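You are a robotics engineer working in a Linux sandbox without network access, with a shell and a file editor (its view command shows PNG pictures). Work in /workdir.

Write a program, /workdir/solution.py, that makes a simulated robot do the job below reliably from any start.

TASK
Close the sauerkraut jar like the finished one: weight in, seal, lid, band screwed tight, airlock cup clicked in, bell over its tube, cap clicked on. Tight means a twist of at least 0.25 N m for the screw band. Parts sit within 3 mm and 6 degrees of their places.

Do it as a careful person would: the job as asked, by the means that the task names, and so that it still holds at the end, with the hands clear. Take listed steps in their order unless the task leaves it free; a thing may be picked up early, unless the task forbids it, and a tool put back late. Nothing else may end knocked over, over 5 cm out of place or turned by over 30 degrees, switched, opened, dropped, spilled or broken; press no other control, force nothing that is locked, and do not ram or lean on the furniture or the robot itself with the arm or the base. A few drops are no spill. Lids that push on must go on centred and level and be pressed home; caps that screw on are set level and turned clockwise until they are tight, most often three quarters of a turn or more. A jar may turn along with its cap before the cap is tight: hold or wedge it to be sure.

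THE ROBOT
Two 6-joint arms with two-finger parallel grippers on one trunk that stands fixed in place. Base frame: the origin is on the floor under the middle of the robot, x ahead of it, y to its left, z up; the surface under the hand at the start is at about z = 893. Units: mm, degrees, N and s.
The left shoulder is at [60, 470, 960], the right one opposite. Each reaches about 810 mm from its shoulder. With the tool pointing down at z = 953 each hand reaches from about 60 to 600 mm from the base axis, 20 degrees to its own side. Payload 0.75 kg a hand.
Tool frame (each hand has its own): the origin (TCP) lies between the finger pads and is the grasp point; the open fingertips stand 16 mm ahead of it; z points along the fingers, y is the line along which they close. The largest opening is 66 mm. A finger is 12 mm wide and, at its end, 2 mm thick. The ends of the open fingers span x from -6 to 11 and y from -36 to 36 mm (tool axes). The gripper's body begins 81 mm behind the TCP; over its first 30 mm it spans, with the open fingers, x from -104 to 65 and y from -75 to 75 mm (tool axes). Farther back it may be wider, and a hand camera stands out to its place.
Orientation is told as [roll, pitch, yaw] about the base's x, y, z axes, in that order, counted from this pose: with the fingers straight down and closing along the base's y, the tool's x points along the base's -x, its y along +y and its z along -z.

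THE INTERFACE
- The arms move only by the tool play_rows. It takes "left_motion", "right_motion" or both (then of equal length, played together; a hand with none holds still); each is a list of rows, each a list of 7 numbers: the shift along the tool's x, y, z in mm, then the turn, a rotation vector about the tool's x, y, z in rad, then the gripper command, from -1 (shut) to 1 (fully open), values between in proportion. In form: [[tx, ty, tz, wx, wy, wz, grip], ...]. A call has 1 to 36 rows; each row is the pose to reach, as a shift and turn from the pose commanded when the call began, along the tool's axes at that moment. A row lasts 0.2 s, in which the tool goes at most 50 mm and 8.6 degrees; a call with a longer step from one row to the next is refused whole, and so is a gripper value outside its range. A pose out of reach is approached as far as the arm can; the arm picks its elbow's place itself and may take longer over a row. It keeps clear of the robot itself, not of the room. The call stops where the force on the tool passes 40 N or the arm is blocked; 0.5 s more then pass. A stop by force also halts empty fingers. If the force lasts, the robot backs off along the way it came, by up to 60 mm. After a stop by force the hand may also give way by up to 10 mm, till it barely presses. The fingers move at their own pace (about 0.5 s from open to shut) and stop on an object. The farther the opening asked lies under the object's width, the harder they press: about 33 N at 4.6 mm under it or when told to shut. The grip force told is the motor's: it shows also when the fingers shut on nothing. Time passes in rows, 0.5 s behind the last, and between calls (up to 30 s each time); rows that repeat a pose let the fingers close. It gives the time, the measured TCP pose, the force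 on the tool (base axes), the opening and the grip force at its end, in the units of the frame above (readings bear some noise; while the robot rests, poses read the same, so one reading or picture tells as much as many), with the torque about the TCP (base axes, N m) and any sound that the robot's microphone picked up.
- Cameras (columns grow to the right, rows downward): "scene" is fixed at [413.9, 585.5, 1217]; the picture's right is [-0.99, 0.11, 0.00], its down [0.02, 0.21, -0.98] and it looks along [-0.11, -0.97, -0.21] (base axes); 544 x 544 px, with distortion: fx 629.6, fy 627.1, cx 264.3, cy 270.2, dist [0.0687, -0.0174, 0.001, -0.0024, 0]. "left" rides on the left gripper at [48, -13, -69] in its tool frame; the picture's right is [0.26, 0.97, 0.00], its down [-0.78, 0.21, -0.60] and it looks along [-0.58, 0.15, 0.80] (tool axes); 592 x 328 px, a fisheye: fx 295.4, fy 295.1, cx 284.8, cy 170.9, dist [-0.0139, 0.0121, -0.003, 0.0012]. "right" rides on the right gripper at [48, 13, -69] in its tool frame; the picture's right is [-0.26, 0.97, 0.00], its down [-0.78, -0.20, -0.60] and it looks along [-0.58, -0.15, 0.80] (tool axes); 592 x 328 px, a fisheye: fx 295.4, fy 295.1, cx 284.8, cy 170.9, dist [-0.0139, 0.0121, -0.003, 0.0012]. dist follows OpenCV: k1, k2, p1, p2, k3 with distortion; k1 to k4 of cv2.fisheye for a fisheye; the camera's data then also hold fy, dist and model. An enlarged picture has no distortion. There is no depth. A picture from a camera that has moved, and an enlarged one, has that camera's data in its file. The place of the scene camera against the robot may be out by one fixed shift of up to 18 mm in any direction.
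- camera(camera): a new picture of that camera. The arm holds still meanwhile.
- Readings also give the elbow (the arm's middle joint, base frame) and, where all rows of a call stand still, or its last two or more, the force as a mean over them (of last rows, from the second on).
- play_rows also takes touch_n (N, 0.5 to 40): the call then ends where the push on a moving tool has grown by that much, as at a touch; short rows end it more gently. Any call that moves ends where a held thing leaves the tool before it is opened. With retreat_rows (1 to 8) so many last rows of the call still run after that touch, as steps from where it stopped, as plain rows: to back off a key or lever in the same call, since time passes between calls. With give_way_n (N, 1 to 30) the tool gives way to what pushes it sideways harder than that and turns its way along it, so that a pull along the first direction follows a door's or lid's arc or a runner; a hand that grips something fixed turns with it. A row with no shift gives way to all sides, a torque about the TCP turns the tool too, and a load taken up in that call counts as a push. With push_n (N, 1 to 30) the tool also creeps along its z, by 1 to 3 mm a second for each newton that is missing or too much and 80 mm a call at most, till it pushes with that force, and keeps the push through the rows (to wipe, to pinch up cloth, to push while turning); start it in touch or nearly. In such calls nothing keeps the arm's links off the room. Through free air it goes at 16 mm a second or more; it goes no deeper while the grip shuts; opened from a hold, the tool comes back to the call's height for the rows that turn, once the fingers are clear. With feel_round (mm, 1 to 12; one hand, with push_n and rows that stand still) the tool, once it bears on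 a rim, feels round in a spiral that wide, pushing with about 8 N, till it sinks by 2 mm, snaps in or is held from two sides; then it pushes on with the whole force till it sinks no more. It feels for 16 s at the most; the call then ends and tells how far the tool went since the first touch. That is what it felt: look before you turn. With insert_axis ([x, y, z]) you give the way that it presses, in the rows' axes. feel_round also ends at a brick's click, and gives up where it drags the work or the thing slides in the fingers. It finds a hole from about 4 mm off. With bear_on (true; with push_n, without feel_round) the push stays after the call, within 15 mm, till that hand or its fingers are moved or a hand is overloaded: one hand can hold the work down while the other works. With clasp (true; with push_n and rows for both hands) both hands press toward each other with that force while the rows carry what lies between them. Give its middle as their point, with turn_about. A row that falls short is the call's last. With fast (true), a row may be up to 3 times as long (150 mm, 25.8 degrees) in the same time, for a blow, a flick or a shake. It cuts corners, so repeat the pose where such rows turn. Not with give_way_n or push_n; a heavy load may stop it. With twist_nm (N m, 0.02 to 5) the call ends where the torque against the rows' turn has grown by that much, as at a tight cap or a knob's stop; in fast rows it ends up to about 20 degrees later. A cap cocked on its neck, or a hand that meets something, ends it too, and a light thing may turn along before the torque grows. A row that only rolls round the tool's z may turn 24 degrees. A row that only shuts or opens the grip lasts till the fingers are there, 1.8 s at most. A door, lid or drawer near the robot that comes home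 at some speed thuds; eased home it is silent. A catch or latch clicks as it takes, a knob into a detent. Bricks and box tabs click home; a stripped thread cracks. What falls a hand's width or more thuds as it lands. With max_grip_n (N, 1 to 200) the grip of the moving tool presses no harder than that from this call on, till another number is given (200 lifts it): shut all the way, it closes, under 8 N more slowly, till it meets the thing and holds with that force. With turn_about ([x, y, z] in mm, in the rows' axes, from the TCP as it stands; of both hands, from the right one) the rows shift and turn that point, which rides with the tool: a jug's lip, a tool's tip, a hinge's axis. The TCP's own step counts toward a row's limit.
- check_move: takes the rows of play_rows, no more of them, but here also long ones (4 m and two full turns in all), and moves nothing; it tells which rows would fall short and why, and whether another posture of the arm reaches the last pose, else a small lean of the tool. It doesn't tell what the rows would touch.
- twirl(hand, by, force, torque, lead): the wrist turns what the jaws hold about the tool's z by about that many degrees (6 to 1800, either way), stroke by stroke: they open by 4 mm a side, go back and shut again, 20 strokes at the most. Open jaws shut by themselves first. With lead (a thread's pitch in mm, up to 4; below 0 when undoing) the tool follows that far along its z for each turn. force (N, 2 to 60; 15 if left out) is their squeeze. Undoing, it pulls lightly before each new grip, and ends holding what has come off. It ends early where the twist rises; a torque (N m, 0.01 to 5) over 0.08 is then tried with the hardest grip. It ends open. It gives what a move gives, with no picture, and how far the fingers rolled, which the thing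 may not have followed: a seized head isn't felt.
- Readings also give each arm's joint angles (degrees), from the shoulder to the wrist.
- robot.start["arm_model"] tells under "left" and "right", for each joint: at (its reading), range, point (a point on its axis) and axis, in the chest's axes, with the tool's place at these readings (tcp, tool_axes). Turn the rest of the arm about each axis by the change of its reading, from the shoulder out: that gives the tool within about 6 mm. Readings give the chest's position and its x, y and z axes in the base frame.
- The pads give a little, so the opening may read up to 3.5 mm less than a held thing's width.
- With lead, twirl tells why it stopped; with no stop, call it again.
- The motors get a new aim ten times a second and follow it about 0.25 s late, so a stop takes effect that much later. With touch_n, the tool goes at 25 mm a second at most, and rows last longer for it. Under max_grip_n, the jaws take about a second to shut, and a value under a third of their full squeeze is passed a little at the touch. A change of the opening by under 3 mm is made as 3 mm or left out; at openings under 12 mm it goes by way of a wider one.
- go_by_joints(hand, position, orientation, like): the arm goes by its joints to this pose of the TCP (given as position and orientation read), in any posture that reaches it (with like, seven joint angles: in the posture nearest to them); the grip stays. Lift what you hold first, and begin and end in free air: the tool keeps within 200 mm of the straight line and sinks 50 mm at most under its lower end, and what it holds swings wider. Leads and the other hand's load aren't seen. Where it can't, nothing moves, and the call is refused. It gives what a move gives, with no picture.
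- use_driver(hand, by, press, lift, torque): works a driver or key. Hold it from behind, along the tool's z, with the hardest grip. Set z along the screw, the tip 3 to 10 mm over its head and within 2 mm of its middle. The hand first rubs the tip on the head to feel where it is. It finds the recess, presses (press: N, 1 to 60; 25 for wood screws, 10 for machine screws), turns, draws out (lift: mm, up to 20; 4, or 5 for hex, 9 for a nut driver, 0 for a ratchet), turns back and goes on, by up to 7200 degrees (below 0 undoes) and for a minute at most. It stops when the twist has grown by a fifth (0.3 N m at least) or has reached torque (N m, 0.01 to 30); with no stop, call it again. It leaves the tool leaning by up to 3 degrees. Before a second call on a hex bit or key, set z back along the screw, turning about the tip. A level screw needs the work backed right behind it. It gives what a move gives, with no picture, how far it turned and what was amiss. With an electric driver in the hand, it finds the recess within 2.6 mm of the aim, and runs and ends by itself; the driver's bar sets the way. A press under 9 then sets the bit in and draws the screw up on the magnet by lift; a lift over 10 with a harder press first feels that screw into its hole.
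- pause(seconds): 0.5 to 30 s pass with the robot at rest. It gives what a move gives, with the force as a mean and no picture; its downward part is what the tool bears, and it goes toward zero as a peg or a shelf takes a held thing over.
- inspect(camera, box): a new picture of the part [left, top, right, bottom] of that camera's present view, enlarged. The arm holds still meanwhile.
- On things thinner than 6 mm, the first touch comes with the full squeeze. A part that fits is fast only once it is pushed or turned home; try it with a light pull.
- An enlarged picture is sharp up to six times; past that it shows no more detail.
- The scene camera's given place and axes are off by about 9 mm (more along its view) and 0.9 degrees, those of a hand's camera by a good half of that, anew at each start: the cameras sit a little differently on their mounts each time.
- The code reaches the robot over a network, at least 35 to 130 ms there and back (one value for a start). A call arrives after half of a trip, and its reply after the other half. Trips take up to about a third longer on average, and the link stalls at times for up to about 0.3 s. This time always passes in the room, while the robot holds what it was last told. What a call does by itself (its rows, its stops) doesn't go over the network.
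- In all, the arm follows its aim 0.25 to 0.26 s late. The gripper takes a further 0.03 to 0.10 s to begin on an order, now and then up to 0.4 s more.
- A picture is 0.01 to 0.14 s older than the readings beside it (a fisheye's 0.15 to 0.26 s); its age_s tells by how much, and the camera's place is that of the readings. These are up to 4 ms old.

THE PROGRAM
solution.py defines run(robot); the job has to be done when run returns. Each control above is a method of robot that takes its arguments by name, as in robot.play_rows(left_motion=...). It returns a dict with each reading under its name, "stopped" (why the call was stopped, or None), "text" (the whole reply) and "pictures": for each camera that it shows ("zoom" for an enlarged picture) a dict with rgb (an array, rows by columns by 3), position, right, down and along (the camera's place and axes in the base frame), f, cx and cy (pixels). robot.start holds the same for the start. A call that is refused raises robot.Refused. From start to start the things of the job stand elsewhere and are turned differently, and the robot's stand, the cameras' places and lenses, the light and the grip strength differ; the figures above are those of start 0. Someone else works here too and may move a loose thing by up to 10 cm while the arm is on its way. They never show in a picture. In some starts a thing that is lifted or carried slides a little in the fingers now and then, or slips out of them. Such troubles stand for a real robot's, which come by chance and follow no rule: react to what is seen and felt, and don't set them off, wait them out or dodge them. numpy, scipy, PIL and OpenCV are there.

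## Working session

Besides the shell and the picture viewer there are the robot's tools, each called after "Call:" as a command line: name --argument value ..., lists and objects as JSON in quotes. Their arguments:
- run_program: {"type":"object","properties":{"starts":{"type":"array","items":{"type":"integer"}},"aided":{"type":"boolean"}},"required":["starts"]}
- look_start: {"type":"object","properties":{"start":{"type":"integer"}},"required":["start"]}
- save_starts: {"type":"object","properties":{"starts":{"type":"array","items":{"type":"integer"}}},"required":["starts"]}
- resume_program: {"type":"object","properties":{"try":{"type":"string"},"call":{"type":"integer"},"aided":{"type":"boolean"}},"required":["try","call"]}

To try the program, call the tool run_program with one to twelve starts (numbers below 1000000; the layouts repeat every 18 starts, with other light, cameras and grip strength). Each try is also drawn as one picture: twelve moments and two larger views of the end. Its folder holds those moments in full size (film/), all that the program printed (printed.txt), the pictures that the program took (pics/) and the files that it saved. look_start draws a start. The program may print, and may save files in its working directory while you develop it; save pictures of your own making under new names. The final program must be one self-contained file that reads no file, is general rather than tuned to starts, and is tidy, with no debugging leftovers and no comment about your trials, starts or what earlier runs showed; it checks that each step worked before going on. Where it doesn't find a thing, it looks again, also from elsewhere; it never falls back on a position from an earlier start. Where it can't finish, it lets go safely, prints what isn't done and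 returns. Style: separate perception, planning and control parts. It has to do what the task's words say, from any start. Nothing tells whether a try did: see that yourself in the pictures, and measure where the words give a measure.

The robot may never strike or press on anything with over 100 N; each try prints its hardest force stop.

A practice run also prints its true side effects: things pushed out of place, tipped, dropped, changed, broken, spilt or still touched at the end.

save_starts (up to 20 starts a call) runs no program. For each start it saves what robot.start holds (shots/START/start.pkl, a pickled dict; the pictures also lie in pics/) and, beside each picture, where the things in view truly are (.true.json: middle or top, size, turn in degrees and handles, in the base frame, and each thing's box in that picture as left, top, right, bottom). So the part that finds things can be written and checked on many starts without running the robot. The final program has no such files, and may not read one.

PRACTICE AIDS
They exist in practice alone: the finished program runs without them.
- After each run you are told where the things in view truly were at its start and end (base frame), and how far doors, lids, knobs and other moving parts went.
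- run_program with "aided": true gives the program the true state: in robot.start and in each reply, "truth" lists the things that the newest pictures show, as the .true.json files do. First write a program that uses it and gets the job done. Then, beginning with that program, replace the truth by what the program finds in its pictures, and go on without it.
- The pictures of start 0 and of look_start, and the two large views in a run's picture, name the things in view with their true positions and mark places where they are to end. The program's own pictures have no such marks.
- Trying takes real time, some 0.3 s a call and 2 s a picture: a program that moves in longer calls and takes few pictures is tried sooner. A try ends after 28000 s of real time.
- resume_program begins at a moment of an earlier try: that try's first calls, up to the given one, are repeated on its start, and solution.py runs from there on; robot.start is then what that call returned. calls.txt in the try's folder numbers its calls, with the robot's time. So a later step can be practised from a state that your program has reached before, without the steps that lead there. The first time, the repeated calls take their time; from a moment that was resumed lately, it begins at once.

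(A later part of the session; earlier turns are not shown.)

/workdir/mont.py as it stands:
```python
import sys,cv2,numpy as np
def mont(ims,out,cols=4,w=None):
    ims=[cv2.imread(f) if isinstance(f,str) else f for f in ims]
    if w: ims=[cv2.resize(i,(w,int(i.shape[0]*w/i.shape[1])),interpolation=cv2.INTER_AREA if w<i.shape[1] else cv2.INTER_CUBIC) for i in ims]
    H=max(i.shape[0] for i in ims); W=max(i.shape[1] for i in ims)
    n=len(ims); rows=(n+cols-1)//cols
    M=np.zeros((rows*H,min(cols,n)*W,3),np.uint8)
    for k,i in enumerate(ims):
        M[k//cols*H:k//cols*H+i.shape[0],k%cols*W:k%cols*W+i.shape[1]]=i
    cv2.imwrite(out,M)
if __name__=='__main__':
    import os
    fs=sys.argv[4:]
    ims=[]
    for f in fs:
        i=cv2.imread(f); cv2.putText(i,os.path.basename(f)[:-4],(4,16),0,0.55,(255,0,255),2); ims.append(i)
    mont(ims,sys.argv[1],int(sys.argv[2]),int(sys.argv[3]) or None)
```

Call:
run_program --starts '[166,167,168,169,170,171,172,173,174,175]'

```text
start 166: the program ran to its end; ended at 801 s after 486 calls; force stops 0; side effects: none; picture: runs/091_start166/film.png
truly, at the start (base frame, mm): sauerkraut jar middle [442.0, 103.0, 955.0], turned -153.0 degrees; pickle weight middle [331.0, 58.0, 906.0], turned -137.0 degrees; jar seal middle [337.0, 182.0, 898.0], turned 14.0 degrees; airlock lid middle [380.0, -105.0, 904.0], turned -93.0 degrees; airlock bell middle [375.0, -8.0, 908.0], turned -175.0 degrees; screw band middle [455.0, 211.0, 902.0], turned -173.0 degrees; airlock cup middle [555.0, 175.0, 910.0], turned 110.0 degrees; dust cap middle [490.0, 8.0, 899.0], turned 25.0 degrees; waffle iron lid middle [470.0, -248.0, 982.0], turned to -0.0 degrees (shut 0.0, open 100.0); airlock stand middle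 [532.0, 210.0, 903.0], turned -180.0 degrees; waffle iron middle [470.0, -265.0, 929.0], turned -180.0 degrees; finished kraut jar middle [620.0, 70.0, 992.0], turned -135.0 degrees; vacuum pump knob middle [700.0, -340.0, 1099.0], slid to -0.0 (shut 0.0, open 26.0); vacuum canister lid middle [700.0, -333.0, 1042.0], turned to -0.0 degrees (shut 0.0, open 102.0); waffle iron dial middle [528.0, -162.0, 929.0], turned to 0.0 degrees (shut 0.0, open 90.0)
truly, at the end (base frame, mm): sauerkraut jar middle [397.0, 98.0, 955.0], turned -159.0 degrees; pickle weight middle [395.0, 99.0, 996.0], turned -133.0 degrees; jar seal middle [397.0, 98.0, 1016.0], turned -28.0 degrees; airlock lid middle [397.0, 97.0, 1026.0], turned -83.0 degrees; airlock bell middle [397.0, 97.0, 1061.0], turned 134.0 degrees; screw band middle [397.0, 98.0, 1016.0], turned 0.0 degrees; airlock cup middle [397.0, 97.0, 1055.0], turned 88.0 degrees; dust cap middle [397.0, 97.0, 1084.0], turned -30.0 degrees; waffle iron lid middle [470.0, -248.0, 982.0], turned to -0.0 degrees (shut 0.0, open 100.0); waffle iron middle [470.0, -265.0, 929.0], turned -180.0 degrees; airlock stand middle [528.0, 217.0, 903.0], turned -180.0 degrees
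truly, parts that move: waffle iron lid turns from 0 (shut) to 100 (open) degrees: -0 at the start, -0 to -0 on the way, -0 at the end; vacuum pump knob slides from 0 (shut) to 26 (open) mm: -0 at the start, -0 to -0 on the way, -0 at the end; vacuum canister lid turns from 0 (shut) to 102 (open) degrees: -0 at the start, -0 to -0 on the way, -0 at the end; waffle iron dial turns from 0 (shut) to 90 (open) degrees: 0 at the start, 0 to 0 on the way, 0 at the end; top baking drawer slides from 0 (shut) to 392 (open) mm: 0 at the start, 0 to 0 on the way, 0 at the end; coffee mill crank turns from 0 (shut) to 360 (open) degrees: -0 at the start, -0 to -0 on the way, -0 at the end; vacuum release button slides from 0 (shut) to 3 (open) mm: -0 at the start, -0 to -0 on the way, -0 at the end; second baking drawer slides from 0 (shut) to 392 (open) mm: 0 at the start, 0 to 0 on the way, 0 at the end
The jar is closed.

start 167: the program ran to its end; ended at 789 s after 493 calls; force stops 0; side effects: none; picture: runs/091_start167/film.png
truly, at the start (base frame, mm): sauerkraut jar middle [460.0, 11.0, 955.0], turned -116.0 degrees; pickle weight middle [306.0, 134.0, 906.0], turned 66.0 degrees; jar seal middle [334.0, 40.0, 898.0], turned 30.0 degrees; airlock lid middle [360.0, -45.0, 904.0], turned 174.0 degrees; airlock bell middle [473.0, -174.0, 908.0], turned 69.0 degrees; screw band middle [439.0, 126.0, 902.0], turned -35.0 degrees; airlock cup middle [613.0, 98.0, 910.0], turned -17.0 degrees; dust cap middle [439.0, -88.0, 899.0], turned 178.0 degrees; waffle iron lid middle [470.0, -349.0, 982.0], turned to -0.0 degrees (shut 0.0, open 100.0); waffle iron dial middle [528.0, -263.0, 929.0], turned to 0.0 degrees (shut 0.0, open 90.0);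 waffle iron middle [470.0, -366.0, 929.0], turned 180.0 degrees; airlock stand middle [532.0, 110.0, 903.0], turned 180.0 degrees; finished kraut jar middle [620.0, -30.0, 992.0], turned -135.0 degrees; batter jug middle [634.0, -159.0, 943.0], turned 110.0 degrees
truly, at the end (base frame, mm): sauerkraut jar middle [362.0, 55.0, 955.0], turned -120.0 degrees; pickle weight middle [362.0, 56.0, 996.0], turned 39.0 degrees; jar seal middle [362.0, 54.0, 1016.0], turned 63.0 degrees; airlock lid middle [362.0, 55.0, 1026.0], turned -148.0 degrees; airlock bell middle [362.0, 56.0, 1061.0], turned 165.0 degrees; screw band middle [362.0, 55.0, 1016.0], turned 176.0 degrees; airlock cup middle [362.0, 55.0, 1055.0], turned 66.0 degrees; dust cap middle [362.0, 55.0, 1084.0], turned -126.0 degrees; waffle iron lid middle [470.0, -349.0, 982.0], turned to -0.0 degrees (shut 0.0, open 100.0); waffle iron middle [470.0, -366.0, 929.0], turned 180.0 degrees; waffle iron dial middle [528.0, -263.0, 929.0], turned to 0.0 degrees (shut 0.0, open 90.0)
truly, parts that move: waffle iron lid turns from 0 (shut) to 100 (open) degrees: -0 at the start, -0 to -0 on the way, -0 at the end; waffle iron dial turns from 0 (shut) to 90 (open) degrees: 0 at the start, 0 to 0 on the way, 0 at the end; top baking drawer slides from 0 (shut) to 392 (open) mm: 0 at the start, 0 to 0 on the way, 0 at the end; vacuum pump knob slides from 0 (shut) to 26 (open) mm: -0 at the start, -0 to -0 on the way, -0 at the end; vacuum canister lid turns from 0 (shut) to 102 (open) degrees: -0 at the start, -0 to -0 on the way, -0 at the end; vacuum release button slides from 0 (shut) to 3 (open) mm: -0 at the start, -0 to -0 on the way, -0 at the end; coffee mill crank turns from 0 (shut) to 360 (open)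 degrees: -0 at the start, -0 to -0 on the way, -0 at the end; second baking drawer slides from 0 (shut) to 392 (open) mm: 0 at the start, 0 to 0 on the way, 0 at the end
bell over the tube: the bell did not go straight down
The jar is closed.

start 168: the program ran to its end; ended at 873 s after 528 calls; force stops 0; side effects: none; picture: runs/091_start168/film.png
truly, at the start (base frame, mm): sauerkraut jar middle [457.0, -93.0, 955.0], turned -146.0 degrees; pickle weight middle [366.0, -14.0, 906.0], turned -95.0 degrees; jar seal middle [487.0, -275.0, 898.0], turned -126.0 degrees; airlock lid middle [349.0, -204.0, 904.0], turned -128.0 degrees; airlock bell middle [384.0, -320.0, 908.0], turned 141.0 degrees; screw band middle [671.0, -5.0, 902.0], turned -95.0 degrees; airlock cup middle [439.0, 18.0, 910.0], turned -171.0 degrees; dust cap middle [503.0, -178.0, 899.0], turned -180.0 degrees; waffle iron lid middle [470.0, -449.0, 982.0], turned to -0.0 degrees (shut 0.0, open 100.0); waffle iron dial middle [528.0, -363.0, 929.0], turned to 0.0 degrees (shut 0.0, open 90.0); waffle iron middle [470.0, -466.0, 929.0], turned 180.0 degrees; finished kraut jar middle [620.0, -130.0, 992.0], turned -135.0 degrees; batter jug middle [634.0, -259.0, 943.0], turned 110.0 degrees; airlock stand middle [532.0, 10.0, 903.0], turned 180.0 degrees
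truly, at the end (base frame, mm): sauerkraut jar middle [409.0, -100.0, 955.0], turned -103.0 degrees; pickle weight middle [409.0, -98.0, 996.0], turned -30.0 degrees; jar seal middle [410.0, -100.0, 1016.0], turned 50.0 degrees; airlock lid middle [409.0, -100.0, 1026.0], turned -121.0 degrees; airlock bell middle [409.0, -100.0, 1061.0], turned -121.0 degrees; screw band middle [409.0, -100.0, 1016.0], turned 64.0 degrees; airlock cup middle [409.0, -100.0, 1055.0], turned 57.0 degrees; dust cap middle [409.0, -100.0, 1084.0], turned 148.0 degrees; waffle iron lid middle [470.0, -449.0, 982.0], turned to -0.0 degrees (shut 0.0, open 100.0); waffle iron middle [470.0, -466.0, 929.0], turned 180.0 degrees; waffle iron dial middle [528.0, -363.0, 929.0], turned to 0.0 degrees (shut 0.0, open 90.0)
truly, parts that move: waffle iron lid turns from 0 (shut) to 100 (open) degrees: -0 at the start, -0 to -0 on the way, -0 at the end; waffle iron dial turns from 0 (shut) to 90 (open) degrees: 0 at the start, 0 to 0 on the way, 0 at the end; top baking drawer slides from 0 (shut) to 392 (open) mm: 0 at the start, 0 to 0 on the way, 0 at the end; vacuum pump knob slides from 0 (shut) to 26 (open) mm: -0 at the start, -0 to -0 on the way, -0 at the end; vacuum canister lid turns from 0 (shut) to 102 (open) degrees: -0 at the start, -0 to -0 on the way, -0 at the end; coffee mill crank turns from 0 (shut) to 360 (open) degrees: -0 at the start, -0 to -0 on the way, -0 at the end; vacuum release button slides from 0 (shut) to 3 (open) mm: -0 at the start, -0 to -0 on the way, -0 at the end; second baking drawer slides from 0 (shut) to 392 (open) mm: 0 at the start, 0 to 0 on the way, 0 at the end
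seal on: the seal does not go down
The jar is closed.

start 169: the program ran to its end; ended at 771 s after 459 calls; force stops 0; side effects: none; picture: runs/091_start169/film.png
truly, at the start (base frame, mm): sauerkraut jar middle [474.0, 109.0, 955.0], turned -125.0 degrees; pickle weight middle [647.0, 173.0, 906.0], turned 37.0 degrees; jar seal middle [366.0, 128.0, 898.0], turned 177.0 degrees; airlock lid middle [335.0, 11.0, 904.0], turned -176.0 degrees; airlock bell middle [319.0, 210.0, 908.0], turned 29.0 degrees; screw band middle [443.0, 210.0, 902.0], turned -95.0 degrees; airlock cup middle [535.0, 252.0, 910.0], turned -112.0 degrees; dust cap middle [426.0, 20.0, 899.0], turned -178.0 degrees; waffle iron lid middle [470.0, -248.0, 982.0], turned to -0.0 degrees (shut 0.0, open 100.0); airlock stand middle [532.0, 210.0, 903.0], turned 180.0 degrees; waffle iron middle [470.0, -265.0, 929.0], turned -180.0 degrees; vacuum pump knob middle [700.0, -340.0, 1099.0], slid to -0.0 (shut 0.0, open 26.0); finished kraut jar middle [620.0, 70.0, 992.0], turned -135.0 degrees; vacuum canister lid middle [700.0, -333.0, 1042.0], turned to -0.0 degrees (shut 0.0, open 102.0); waffle iron dial middle [528.0, -162.0, 929.0], turned to 0.0 degrees (shut 0.0, open 90.0)
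truly, at the end (base frame, mm): sauerkraut jar middle [443.0, 128.0, 955.0], turned -125.0 degrees; pickle weight middle [442.0, 128.0, 996.0], turned 30.0 degrees; jar seal middle [443.0, 128.0, 1016.0], turned -161.0 degrees; airlock lid middle [444.0, 128.0, 1026.0], turned -154.0 degrees; airlock bell middle [444.0, 129.0, 1061.0], turned 33.0 degrees; screw band middle [443.0, 128.0, 1016.0], turned 34.0 degrees; airlock cup middle [444.0, 128.0, 1055.0], turned 101.0 degrees; dust cap middle [444.0, 128.0, 1084.0], turned 131.0 degrees; waffle iron lid middle [470.0, -248.0, 982.0], turned to -0.0 degrees (shut 0.0, open 100.0); waffle iron middle [470.0, -265.0, 929.0], turned -180.0 degrees; airlock stand middle [532.0, 210.0, 903.0], turned 180.0 degrees
truly, parts that move: waffle iron lid turns from 0 (shut) to 100 (open) degrees: -0 at the start, -0 to -0 on the way, -0 at the end; vacuum pump knob slides from 0 (shut) to 26 (open) mm: -0 at the start, -0 to -0 on the way, -0 at the end; vacuum canister lid turns from 0 (shut) to 102 (open) degrees: -0 at the start, -0 to -0 on the way, -0 at the end; waffle iron dial turns from 0 (shut) to 90 (open) degrees: 0 at the start, 0 to 0 on the way, 0 at the end; top baking drawer slides from 0 (shut) to 392 (open) mm: 0 at the start, 0 to 0 on the way, 0 at the end; coffee mill crank turns from 0 (shut) to 360 (open) degrees: -0 at the start, -0 to -0 on the way, -0 at the end; vacuum release button slides from 0 (shut) to 3 (open) mm: -0 at the start, -0 to -0 on the way, -0 at the end; second baking drawer slides from 0 (shut) to 392 (open) mm: 0 at the start, 0 to 0 on the way, 0 at the end
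band screwed tight: the band is not where it was
The jar is closed.

start 170: the program ran to its end; ended at 837 s after 491 calls; force stops 0; side effects: none; picture: runs/091_start170/film.png
truly, at the start (base frame, mm): sauerkraut jar middle [462.0, 98.0, 955.0], turned -111.0 degrees; pickle weight middle [331.0, 27.0, 906.0], turned 158.0 degrees; jar seal middle [444.0, -102.0, 898.0], turned -26.0 degrees; airlock lid middle [331.0, 162.0, 904.0], turned -12.0 degrees; airlock bell middle [348.0, 222.0, 908.0], turned -174.0 degrees; screw band middle [438.0, 212.0, 902.0], turned -171.0 degrees; airlock cup middle [599.0, 170.0, 910.0], turned -178.0 degrees; dust cap middle [681.0, 175.0, 899.0], turned -132.0 degrees; waffle iron lid middle [470.0, -248.0, 982.0], turned to -0.0 degrees (shut 0.0, open 100.0); waffle iron middle [470.0, -265.0, 929.0], turned -180.0 degrees; airlock stand middle [532.0, 210.0, 903.0], turned -180.0 degrees; finished kraut jar middle [620.0, 70.0, 992.0], turned -135.0 degrees; vacuum pump knob middle [700.0, -340.0, 1099.0], slid to -0.0 (shut 0.0, open 26.0); vacuum canister lid middle [700.0, -333.0, 1042.0], turned to -0.0 degrees (shut 0.0, open 102.0)
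truly, at the end (base frame, mm): sauerkraut jar middle [429.0, 114.0, 955.0], turned -111.0 degrees; pickle weight middle [430.0, 116.0, 996.0], turned 173.0 degrees; jar seal middle [429.0, 114.0, 1016.0], turned -25.0 degrees; airlock lid middle [429.0, 114.0, 1026.0], turned -6.0 degrees; airlock bell middle [429.0, 115.0, 1061.0], turned -178.0 degrees; screw band middle [429.0, 114.0, 1016.0], turned 119.0 degrees; airlock cup middle [429.0, 114.0, 1055.0], turned 108.0 degrees; dust cap middle [429.0, 114.0, 1084.0], turned -151.0 degrees; waffle iron lid middle [470.0, -248.0, 982.0], turned to -0.0 degrees (shut 0.0, open 100.0); waffle iron middle [470.0, -265.0, 929.0], turned -180.0 degrees; airlock stand middle [532.0, 210.0, 903.0], turned -180.0 degrees; waffle iron dial middle [528.0, -162.0, 929.0], turned to 0.0 degrees (shut 0.0, open 90.0)
truly, parts that move: waffle iron lid turns from 0 (shut) to 100 (open) degrees: -0 at the start, -0 to -0 on the way, -0 at the end; vacuum pump knob slides from 0 (shut) to 26 (open) mm: -0 at the start, -0 to -0 on the way, -0 at the end; vacuum canister lid turns from 0 (shut) to 102 (open) degrees: -0 at the start, -0 to -0 on the way, -0 at the end; top baking drawer slides from 0 (shut) to 392 (open) mm: 0 at the start, 0 to 0 on the way, 0 at the end; waffle iron dial turns from 0 (shut) to 90 (open) degrees: 0 at the start, 0 to 0 on the way, 0 at the end; coffee mill crank turns from 0 (shut) to 360 (open) degrees: -0 at the start, -0 to -0 on the way, -0 at the end; vacuum release button slides from 0 (shut) to 3 (open) mm: -0 at the start, -0 to -0 on the way, -0 at the end; second baking drawer slides from 0 (shut) to 392 (open) mm: 0 at the start, 0 to 0 on the way, 0 at the end
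lid on: the lid is not where it was
The jar is closed.

start 171: the program ran to its end; ended at 793 s after 497 calls; force stops 0; side effects: none; picture: runs/091_start171/film.png
truly, at the start (base frame, mm): sauerkraut jar middle [468.0, 99.0, 955.0], turned -130.0 degrees; pickle weight middle [340.0, 225.0, 906.0], turned 132.0 degrees; jar seal middle [413.0, -94.0, 898.0], turned -167.0 degrees; airlock lid middle [361.0, 27.0, 904.0], turned 37.0 degrees; airlock bell middle [327.0, -95.0, 908.0], turned 168.0 degrees; screw band middle [434.0, 218.0, 902.0], turned 137.0 degrees; airlock cup middle [652.0, 174.0, 910.0], turned -31.0 degrees; dust cap middle [458.0, 9.0, 899.0], turned -173.0 degrees; waffle iron lid middle [470.0, -248.0, 982.0], turned to -0.0 degrees (shut 0.0, open 100.0); waffle iron dial middle [528.0, -162.0, 929.0], turned to 0.0 degrees (shut 0.0, open 90.0); waffle iron middle [470.0, -265.0, 929.0], turned -180.0 degrees; airlock stand middle [532.0, 210.0, 903.0], turned -180.0 degrees; finished kraut jar middle [620.0, 70.0, 992.0], turned -135.0 degrees; batter jug middle [634.0, -59.0, 943.0], turned 110.0 degrees
truly, at the end (base frame, mm): sauerkraut jar middle [416.0, 110.0, 955.0], turned -135.0 degrees; pickle weight middle [416.0, 111.0, 996.0], turned 124.0 degrees; airlock lid middle [415.0, 111.0, 1026.0], turned -20.0 degrees; airlock bell middle [415.0, 110.0, 1061.0], turned -172.0 degrees; screw band middle [416.0, 110.0, 1016.0], turned -60.0 degrees; airlock cup middle [415.0, 111.0, 1055.0], turned 120.0 degrees; dust cap middle [415.0, 111.0, 1084.0], turned 117.0 degrees; waffle iron lid middle [470.0, -248.0, 982.0], turned to -0.0 degrees (shut 0.0, open 100.0); waffle iron middle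 [470.0, -265.0, 929.0], turned -180.0 degrees; airlock stand middle [532.0, 210.0, 903.0], turned -180.0 degrees
truly, parts that move: waffle iron lid turns from 0 (shut) to 100 (open) degrees: -0 at the start, -0 to -0 on the way, -0 at the end; waffle iron dial turns from 0 (shut) to 90 (open) degrees: 0 at the start, 0 to 0 on the way, 0 at the end; top baking drawer slides from 0 (shut) to 392 (open) mm: 0 at the start, 0 to 0 on the way, 0 at the end; vacuum pump knob slides from 0 (shut) to 26 (open) mm: -0 at the start, -0 to -0 on the way, -0 at the end; vacuum canister lid turns from 0 (shut) to 102 (open) degrees: -0 at the start, -0 to -0 on the way, -0 at the end; coffee mill crank turns from 0 (shut) to 360 (open) degrees: -0 at the start, -0 to -0 on the way, -0 at the end; vacuum release button slides from 0 (shut) to 3 (open) mm: -0 at the start, -0 to -0 on the way, -0 at the end; second baking drawer slides from 0 (shut) to 392 (open) mm: 0 at the start, 0 to 0 on the way, 0 at the end
cup clicked in: the cup did not go straight down
The jar is closed.

start 172: the program ran to its end; ended at 756 s after 491 calls; force stops 0; side effects: none; picture: runs/091_start172/film.png
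truly, at the start (base frame, mm): sauerkraut jar middle [380.0, 34.0, 955.0], turned -81.0 degrees; pickle weight middle [312.0, 118.0, 906.0], turned -121.0 degrees; jar seal middle [495.0, -176.0, 898.0], turned 155.0 degrees; airlock lid middle [617.0, 68.0, 904.0], turned -172.0 degrees; airlock bell middle [333.0, -102.0, 908.0], turned -73.0 degrees; screw band middle [497.0, -29.0, 902.0], turned 111.0 degrees; airlock cup middle [400.0, 126.0, 910.0], turned 97.0 degrees; dust cap middle [594.0, 140.0, 899.0], turned 171.0 degrees; waffle iron lid middle [470.0, -349.0, 982.0], turned to -0.0 degrees (shut 0.0, open 100.0); airlock stand middle [532.0, 110.0, 903.0], turned 180.0 degrees; waffle iron dial middle [528.0, -263.0, 929.0], turned to 0.0 degrees (shut 0.0, open 90.0); waffle iron middle [470.0, -366.0, 929.0], turned 180.0 degrees; finished kraut jar middle [620.0, -30.0, 992.0], turned -135.0 degrees; batter jug middle [634.0, -159.0, 943.0], turned 110.0 degrees
truly, at the end (base frame, mm): sauerkraut jar middle [342.0, 46.0, 955.0], turned -75.0 degrees; pickle weight middle [341.0, 44.0, 996.0], turned -116.0 degrees; airlock lid middle [342.0, 46.0, 1026.0], turned 168.0 degrees; airlock bell middle [342.0, 48.0, 1061.0], turned -94.0 degrees; screw band middle [342.0, 46.0, 1016.0], turned -101.0 degrees; airlock cup middle [342.0, 46.0, 1055.0], turned 82.0 degrees; dust cap middle [342.0, 46.0, 1084.0], turned 115.0 degrees; waffle iron lid middle [470.0, -349.0, 982.0], turned to -0.0 degrees (shut 0.0, open 100.0); waffle iron middle [470.0, -366.0, 929.0], turned 180.0 degrees; waffle iron dial middle [528.0, -263.0, 929.0], turned to 0.0 degrees (shut 0.0, open 90.0)
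truly, parts that move: waffle iron lid turns from 0 (shut) to 100 (open) degrees: -0 at the start, -0 to -0 on the way, -0 at the end; waffle iron dial turns from 0 (shut) to 90 (open) degrees: 0 at the start, 0 to 0 on the way, 0 at the end; top baking drawer slides from 0 (shut) to 392 (open) mm: 0 at the start, 0 to 0 on the way, 0 at the end; vacuum pump knob slides from 0 (shut) to 26 (open) mm: -0 at the start, -0 to -0 on the way, -0 at the end; vacuum canister lid turns from 0 (shut) to 102 (open) degrees: -0 at the start, -0 to -0 on the way, -0 at the end; coffee mill crank turns from 0 (shut) to 360 (open) degrees: -0 at the start, -0 to -0 on the way, -0 at the end; vacuum release button slides from 0 (shut) to 3 (open) mm: -0 at the start, -0 to -0 on the way, -0 at the end
The jar is closed.

start 173: the program ran to its end; ended at 803 s after 485 calls; force stops 0; side effects: none; picture: runs/091_start173/film.png
truly, at the start (base frame, mm): sauerkraut jar middle [437.0, 88.0, 955.0], turned -8.0 degrees; pickle weight middle [341.0, 231.0, 906.0], turned 122.0 degrees; jar seal middle [364.0, -12.0, 898.0], turned -28.0 degrees; airlock lid middle [329.0, 134.0, 904.0], turned -137.0 degrees; airlock bell middle [348.0, -117.0, 908.0], turned 21.0 degrees; screw band middle [453.0, 215.0, 902.0], turned 162.0 degrees; airlock cup middle [542.0, 168.0, 910.0], turned 97.0 degrees; dust cap middle [448.0, 5.0, 899.0], turned -176.0 degrees; waffle iron lid middle [470.0, -248.0, 982.0], turned to -0.0 degrees (shut 0.0, open 100.0); airlock stand middle [532.0, 210.0, 903.0], turned -180.0 degrees; waffle iron middle [470.0, -265.0, 929.0], turned -180.0 degrees; finished kraut jar middle [620.0, 70.0, 992.0], turned -135.0 degrees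; vacuum pump knob middle [700.0, -340.0, 1099.0], slid to -0.0 (shut 0.0, open 26.0); vacuum canister lid middle [700.0, -333.0, 1042.0], turned to -0.0 degrees (shut 0.0, open 102.0); waffle iron dial middle [528.0, -162.0, 929.0], turned to 0.0 degrees (shut 0.0, open 90.0)
truly, at the end (base frame, mm): sauerkraut jar middle [425.0, 109.0, 955.0], turned -6.0 degrees; pickle weight middle [424.0, 110.0, 996.0], turned 120.0 degrees; jar seal middle [425.0, 109.0, 1016.0], turned 2.0 degrees; airlock lid middle [424.0, 109.0, 1026.0], turned -110.0 degrees; airlock bell middle [424.0, 108.0, 1061.0], turned 40.0 degrees; screw band middle [425.0, 109.0, 1016.0], turned 24.0 degrees; airlock cup middle [424.0, 109.0, 1055.0], turned 57.0 degrees; dust cap middle [424.0, 109.0, 1084.0], turned 115.0 degrees; waffle iron lid middle [470.0, -248.0, 982.0], turned to -0.0 degrees (shut 0.0, open 100.0); waffle iron middle [470.0, -265.0, 929.0], turned -180.0 degrees; airlock stand middle [532.0, 210.0, 903.0], turned -180.0 degrees
truly, parts that move: waffle iron lid turns from 0 (shut) to 100 (open) degrees: -0 at the start, -0 to -0 on the way, -0 at the end; vacuum pump knob slides from 0 (shut) to 26 (open) mm: -0 at the start, -0 to -0 on the way, -0 at the end; vacuum canister lid turns from 0 (shut) to 102 (open) degrees: -0 at the start, -0 to -0 on the way, -0 at the end; waffle iron dial turns from 0 (shut) to 90 (open) degrees: 0 at the start, 0 to 0 on the way, 0 at the end; top baking drawer slides from 0 (shut) to 392 (open) mm: 0 at the start, 0 to 0 on the way, 0 at the end; vacuum release button slides from 0 (shut) to 3 (open) mm: -0 at the start, -0 to -0 on the way, -0 at the end; coffee mill crank turns from 0 (shut) to 360 (open) degrees: -0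 at the start, -0 to -0 on the way, -0 at the end; second baking drawer slides from 0 (shut) to 392 (open) mm: 0 at the start, 0 to 0 on the way, 0 at the end
The jar is closed.

start 174: the program ran to its end; ended at 732 s after 447 calls; force stops 0; side effects: none; picture: runs/091_start174/film.png
truly, at the start (base frame, mm): sauerkraut jar middle [446.0, 12.0, 955.0], turned 82.0 degrees; pickle weight middle [355.0, 102.0, 906.0], turned -177.0 degrees; jar seal middle [348.0, -53.0, 898.0], turned 174.0 degrees; airlock lid middle [461.0, -153.0, 904.0], turned -159.0 degrees; airlock bell middle [363.0, -187.0, 908.0], turned 40.0 degrees; screw band middle [450.0, 129.0, 902.0], turned 78.0 degrees; airlock cup middle [535.0, 35.0, 910.0], turned -5.0 degrees; dust cap middle [458.0, -70.0, 899.0], turned 149.0 degrees; waffle iron lid middle [470.0, -349.0, 982.0], turned to -0.0 degrees (shut 0.0, open 100.0); airlock stand middle [532.0, 110.0, 903.0], turned 180.0 degrees; waffle iron dial middle [528.0, -263.0, 929.0], turned to 0.0 degrees (shut 0.0, open 90.0); waffle iron middle [470.0, -366.0, 929.0], turned 180.0 degrees; finished kraut jar middle [620.0, -30.0, 992.0], turned -135.0 degrees; batter jug middle [634.0, -159.0, 943.0], turned 110.0 degrees
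truly, at the end (base frame, mm): sauerkraut jar middle [370.0, 75.0, 955.0], turned 89.0 degrees; pickle weight middle [370.0, 77.0, 996.0], turned -140.0 degrees; jar seal middle [370.0, 75.0, 1016.0], turned -158.0 degrees; airlock lid middle [370.0, 75.0, 1026.0], turned -83.0 degrees; airlock bell middle [370.0, 75.0, 1061.0], turned 101.0 degrees; screw band middle [370.0, 75.0, 1016.0], turned -128.0 degrees; airlock cup middle [370.0, 75.0, 1055.0], turned -165.0 degrees; dust cap middle [370.0, 75.0, 1084.0], turned -166.0 degrees; waffle iron lid middle [470.0, -349.0, 982.0], turned to -0.0 degrees (shut 0.0, open 100.0); waffle iron middle [470.0, -366.0, 929.0], turned 180.0 degrees; waffle iron dial middle [528.0, -263.0, 929.0], turned to 0.0 degrees (shut 0.0, open 90.0)
truly, parts that move: waffle iron lid turns from 0 (shut) to 100 (open) degrees: -0 at the start, -0 to -0 on the way, -0 at the end; waffle iron dial turns from 0 (shut) to 90 (open) degrees: 0 at the start, 0 to 0 on the way, 0 at the end; top baking drawer slides from 0 (shut) to 392 (open) mm: 0 at the start, 0 to 0 on the way, 0 at the end; vacuum pump knob slides from 0 (shut) to 26 (open) mm: -0 at the start, -0 to -0 on the way, -0 at the end; vacuum canister lid turns from 0 (shut) to 102 (open) degrees: -0 at the start, -0 to -0 on the way, -0 at the end; coffee mill crank turns from 0 (shut) to 360 (open) degrees: -0 at the start, -0 to -0 on the way, -0 at the end; vacuum release button slides from 0 (shut) to 3 (open) mm: -0 at the start, -0 to -0 on the way, -0 at the end
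The jar is closed.

start 175: the program ran to its end; ended at 784 s after 511 calls; force stops 0; side effects: none; picture: runs/091_start175/film.png
truly, at the start (base frame, mm): sauerkraut jar middle [428.0, 112.0, 955.0], turned 109.0 degrees; pickle weight middle [493.0, -53.0, 906.0], turned -89.0 degrees; jar seal middle [387.0, -97.0, 898.0], turned 34.0 degrees; airlock lid middle [319.0, 87.0, 904.0], turned -44.0 degrees; airlock bell middle [343.0, -27.0, 908.0], turned -2.0 degrees; screw band middle [455.0, 212.0, 902.0], turned -168.0 degrees; airlock cup middle [630.0, 168.0, 910.0], turned -3.0 degrees; dust cap middle [517.0, 16.0, 899.0], turned 13.0 degrees; waffle iron lid middle [470.0, -248.0, 982.0], turned to -0.0 degrees (shut 0.0, open 100.0); airlock stand middle [532.0, 210.0, 903.0], turned -180.0 degrees; waffle iron middle [470.0, -265.0, 929.0], turned -180.0 degrees; finished kraut jar middle [620.0, 70.0, 992.0], turned -135.0 degrees; vacuum pump knob middle [700.0, -340.0, 1099.0], slid to -0.0 (shut 0.0, open 26.0); vacuum canister lid middle [700.0, -333.0, 1042.0], turned to -0.0 degrees (shut 0.0, open 102.0); waffle iron dial middle [528.0, -162.0, 929.0], turned to 0.0 degrees (shut 0.0, open 90.0)
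truly, at the end (base frame, mm): sauerkraut jar middle [430.0, 112.0, 955.0], turned 102.0 degrees; pickle weight middle [430.0, 112.0, 996.0], turned -89.0 degrees; airlock lid middle [430.0, 112.0, 1026.0], turned -56.0 degrees; airlock bell middle [430.0, 110.0, 1061.0], turned 22.0 degrees; screw band middle [430.0, 112.0, 1016.0], turned 96.0 degrees; airlock cup middle [430.0, 112.0, 1055.0], turned 174.0 degrees; dust cap middle [430.0, 112.0, 1084.0], turned 0.0 degrees; waffle iron lid middle [470.0, -248.0, 982.0], turned to -0.0 degrees (shut 0.0, open 100.0); waffle iron middle [470.0, -265.0, 929.0], turned -180.0 degrees; airlock stand middle [532.0, 210.0, 903.0], turned -180.0 degrees
truly, parts that move: waffle iron lid turns from 0 (shut) to 100 (open) degrees: -0 at the start, -0 to -0 on the way, -0 at the end; vacuum pump knob slides from 0 (shut) to 26 (open) mm: -0 at the start, -0 to -0 on the way, -0 at the end; vacuum canister lid turns from 0 (shut) to 102 (open) degrees: -0 at the start, -0 to -0 on the way, -0 at the end; waffle iron dial turns from 0 (shut) to 90 (open) degrees: 0 at the start, 0 to 0 on the way, 0 at the end; top baking drawer slides from 0 (shut) to 392 (open) mm: 0 at the start, 0 to 0 on the way, 0 at the end; vacuum release button slides from 0 (shut) to 3 (open) mm: -0 at the start, -0 to -0 on the way, -0 at the end; coffee mill crank turns from 0 (shut) to 360 (open) degrees: -0 at the start, -0 to -0 on the way, -0 at the end
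bell over the tube: the bell is not where it was
The jar is closed.
```

```bash
cd /workdir && cmp cand_091.py solution.py && echo "solution is the tested one" && cp solution.py good_091.py && python3 - <<'EOF'
import cv2,glob,numpy as np,os
from mont import mont
def red(f):
    h=cv2.cvtColor(cv2.imread(f),cv2.COLOR_BGR2HSV); return np.mean(((h[...,0]<8)|(h[...,0]>173))&(h[...,1]>130)&(h[...,2]>40))
ims=[]
for s,n in ((171,4),(172,4),(175,4),(168,12)):
    fs=[f for f in sorted(glob.glob('runs/091_start%d/pics/*_zoom.png'%s)) if int(os.path.basename(f)[:3])>105 and red(f)>0.015]
    first=int(os.path.basename(fs[0])[:3]); fs=[f for f in fs if int(os.path.basename(f)[:3])<first+230]
    for f in fs[-n:]:
        i=cv2.resize(cv2.imread(f),(190,190),interpolation=cv2.INTER_AREA); cv2.putText(i,'%d %s'%(s,os.path.basename(f)[:3]),(3,14),0,0.5,(255,0,255),2); ims.append(i)
mont(ims,'/tmp/m.png',8)
EOF
```

```text
solution is the tested one
```

View /tmp/m.png

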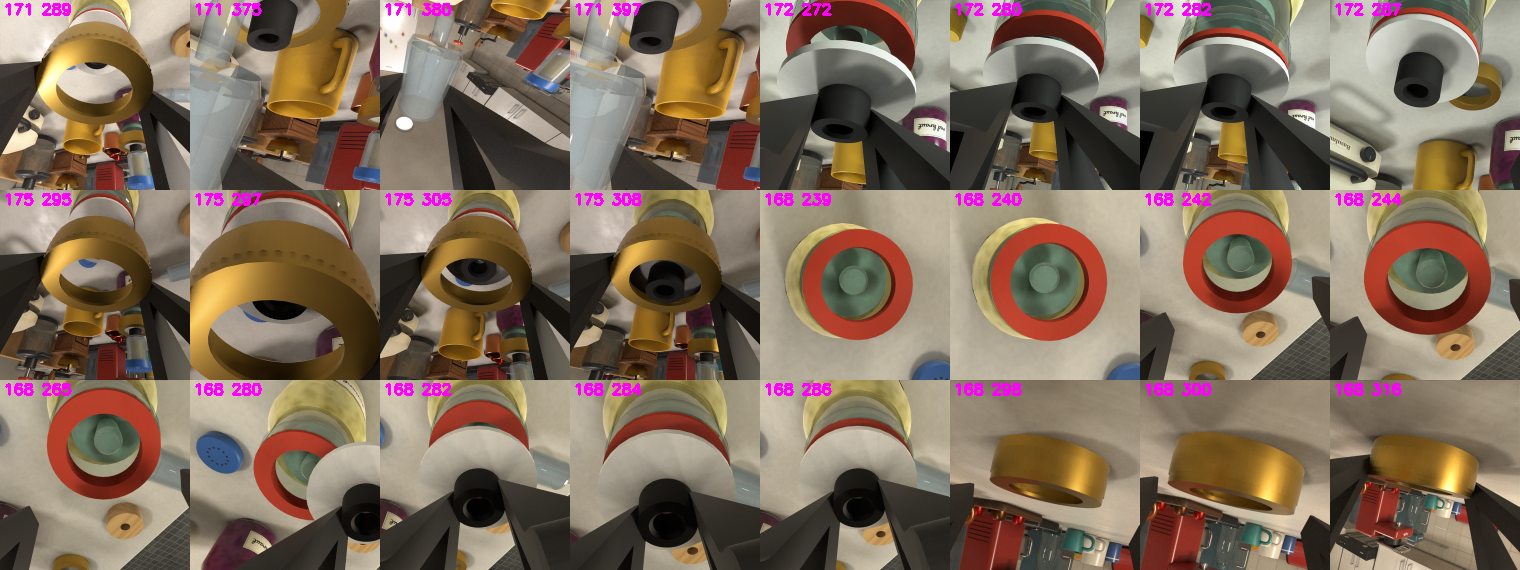

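View /workdir/runs/091_start166/film.png

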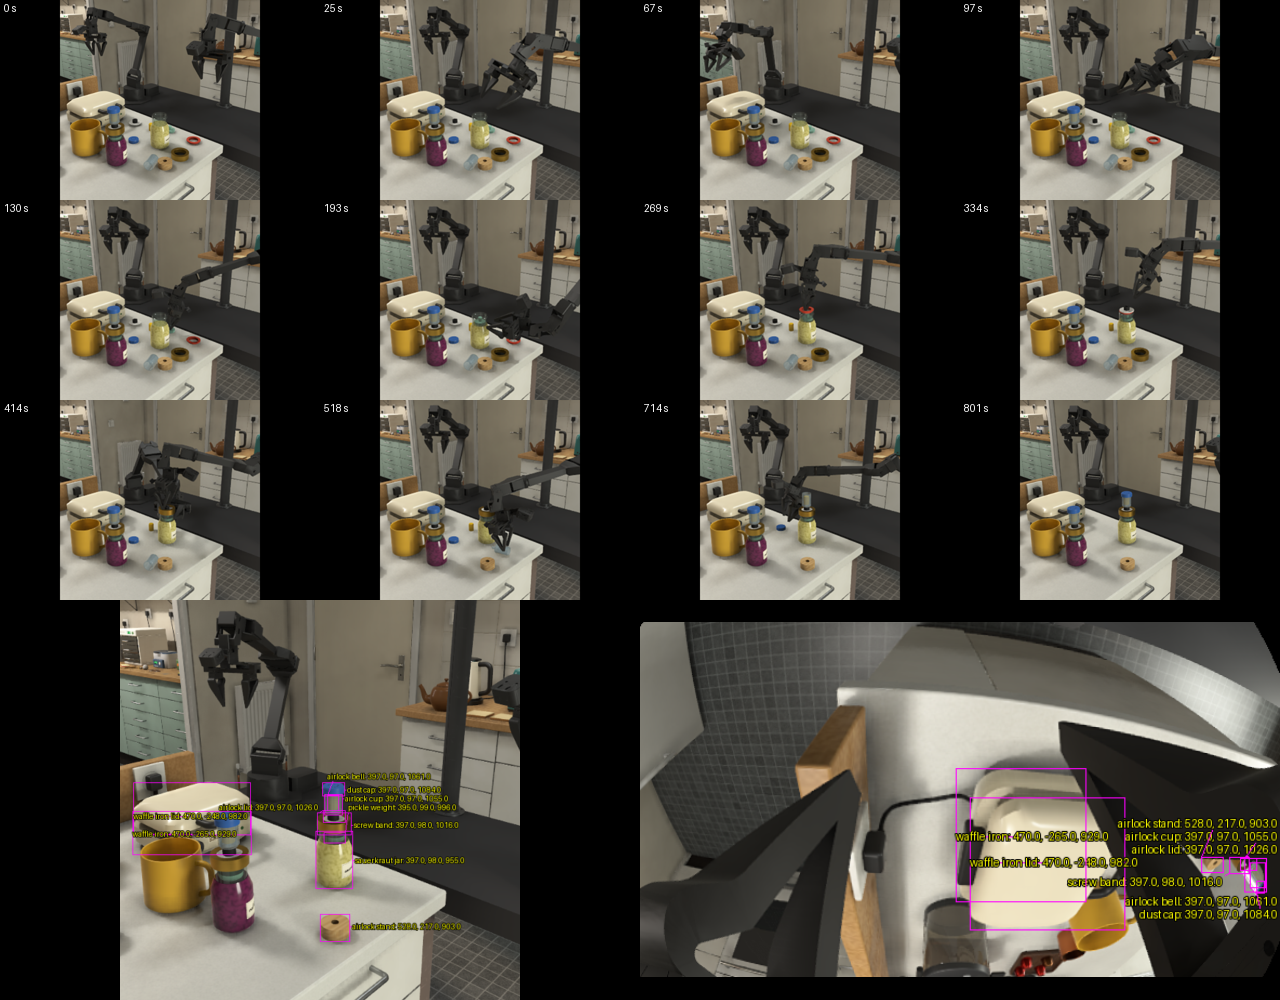

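```bash
cd /workdir && cmp solution.py good_091.py && echo same && python3 -m py_compile solution.py && echo compiles && wc -l solution.py && grep -nE "open\(|pickle|truth|imwrite|np\.load|np\.save|\.json" solution.py | head; ls -d */ | head -40
```

```text
same
compiles
2566 solution.py
__pycache__/
lib/
pics/
runs/
shots/
src/
src_ctx11/
src_ctx12a/
src_ctx13a/
src_ctx13b/
src_ctx14a/
src_ctx14b/
src_ctx15a/
src_ctx15b/
src_ctx3/
src_ctx5/
src_ctx6/
src_ctx7/
src_ctx8/
src_ctx9/
start0/
v/
```

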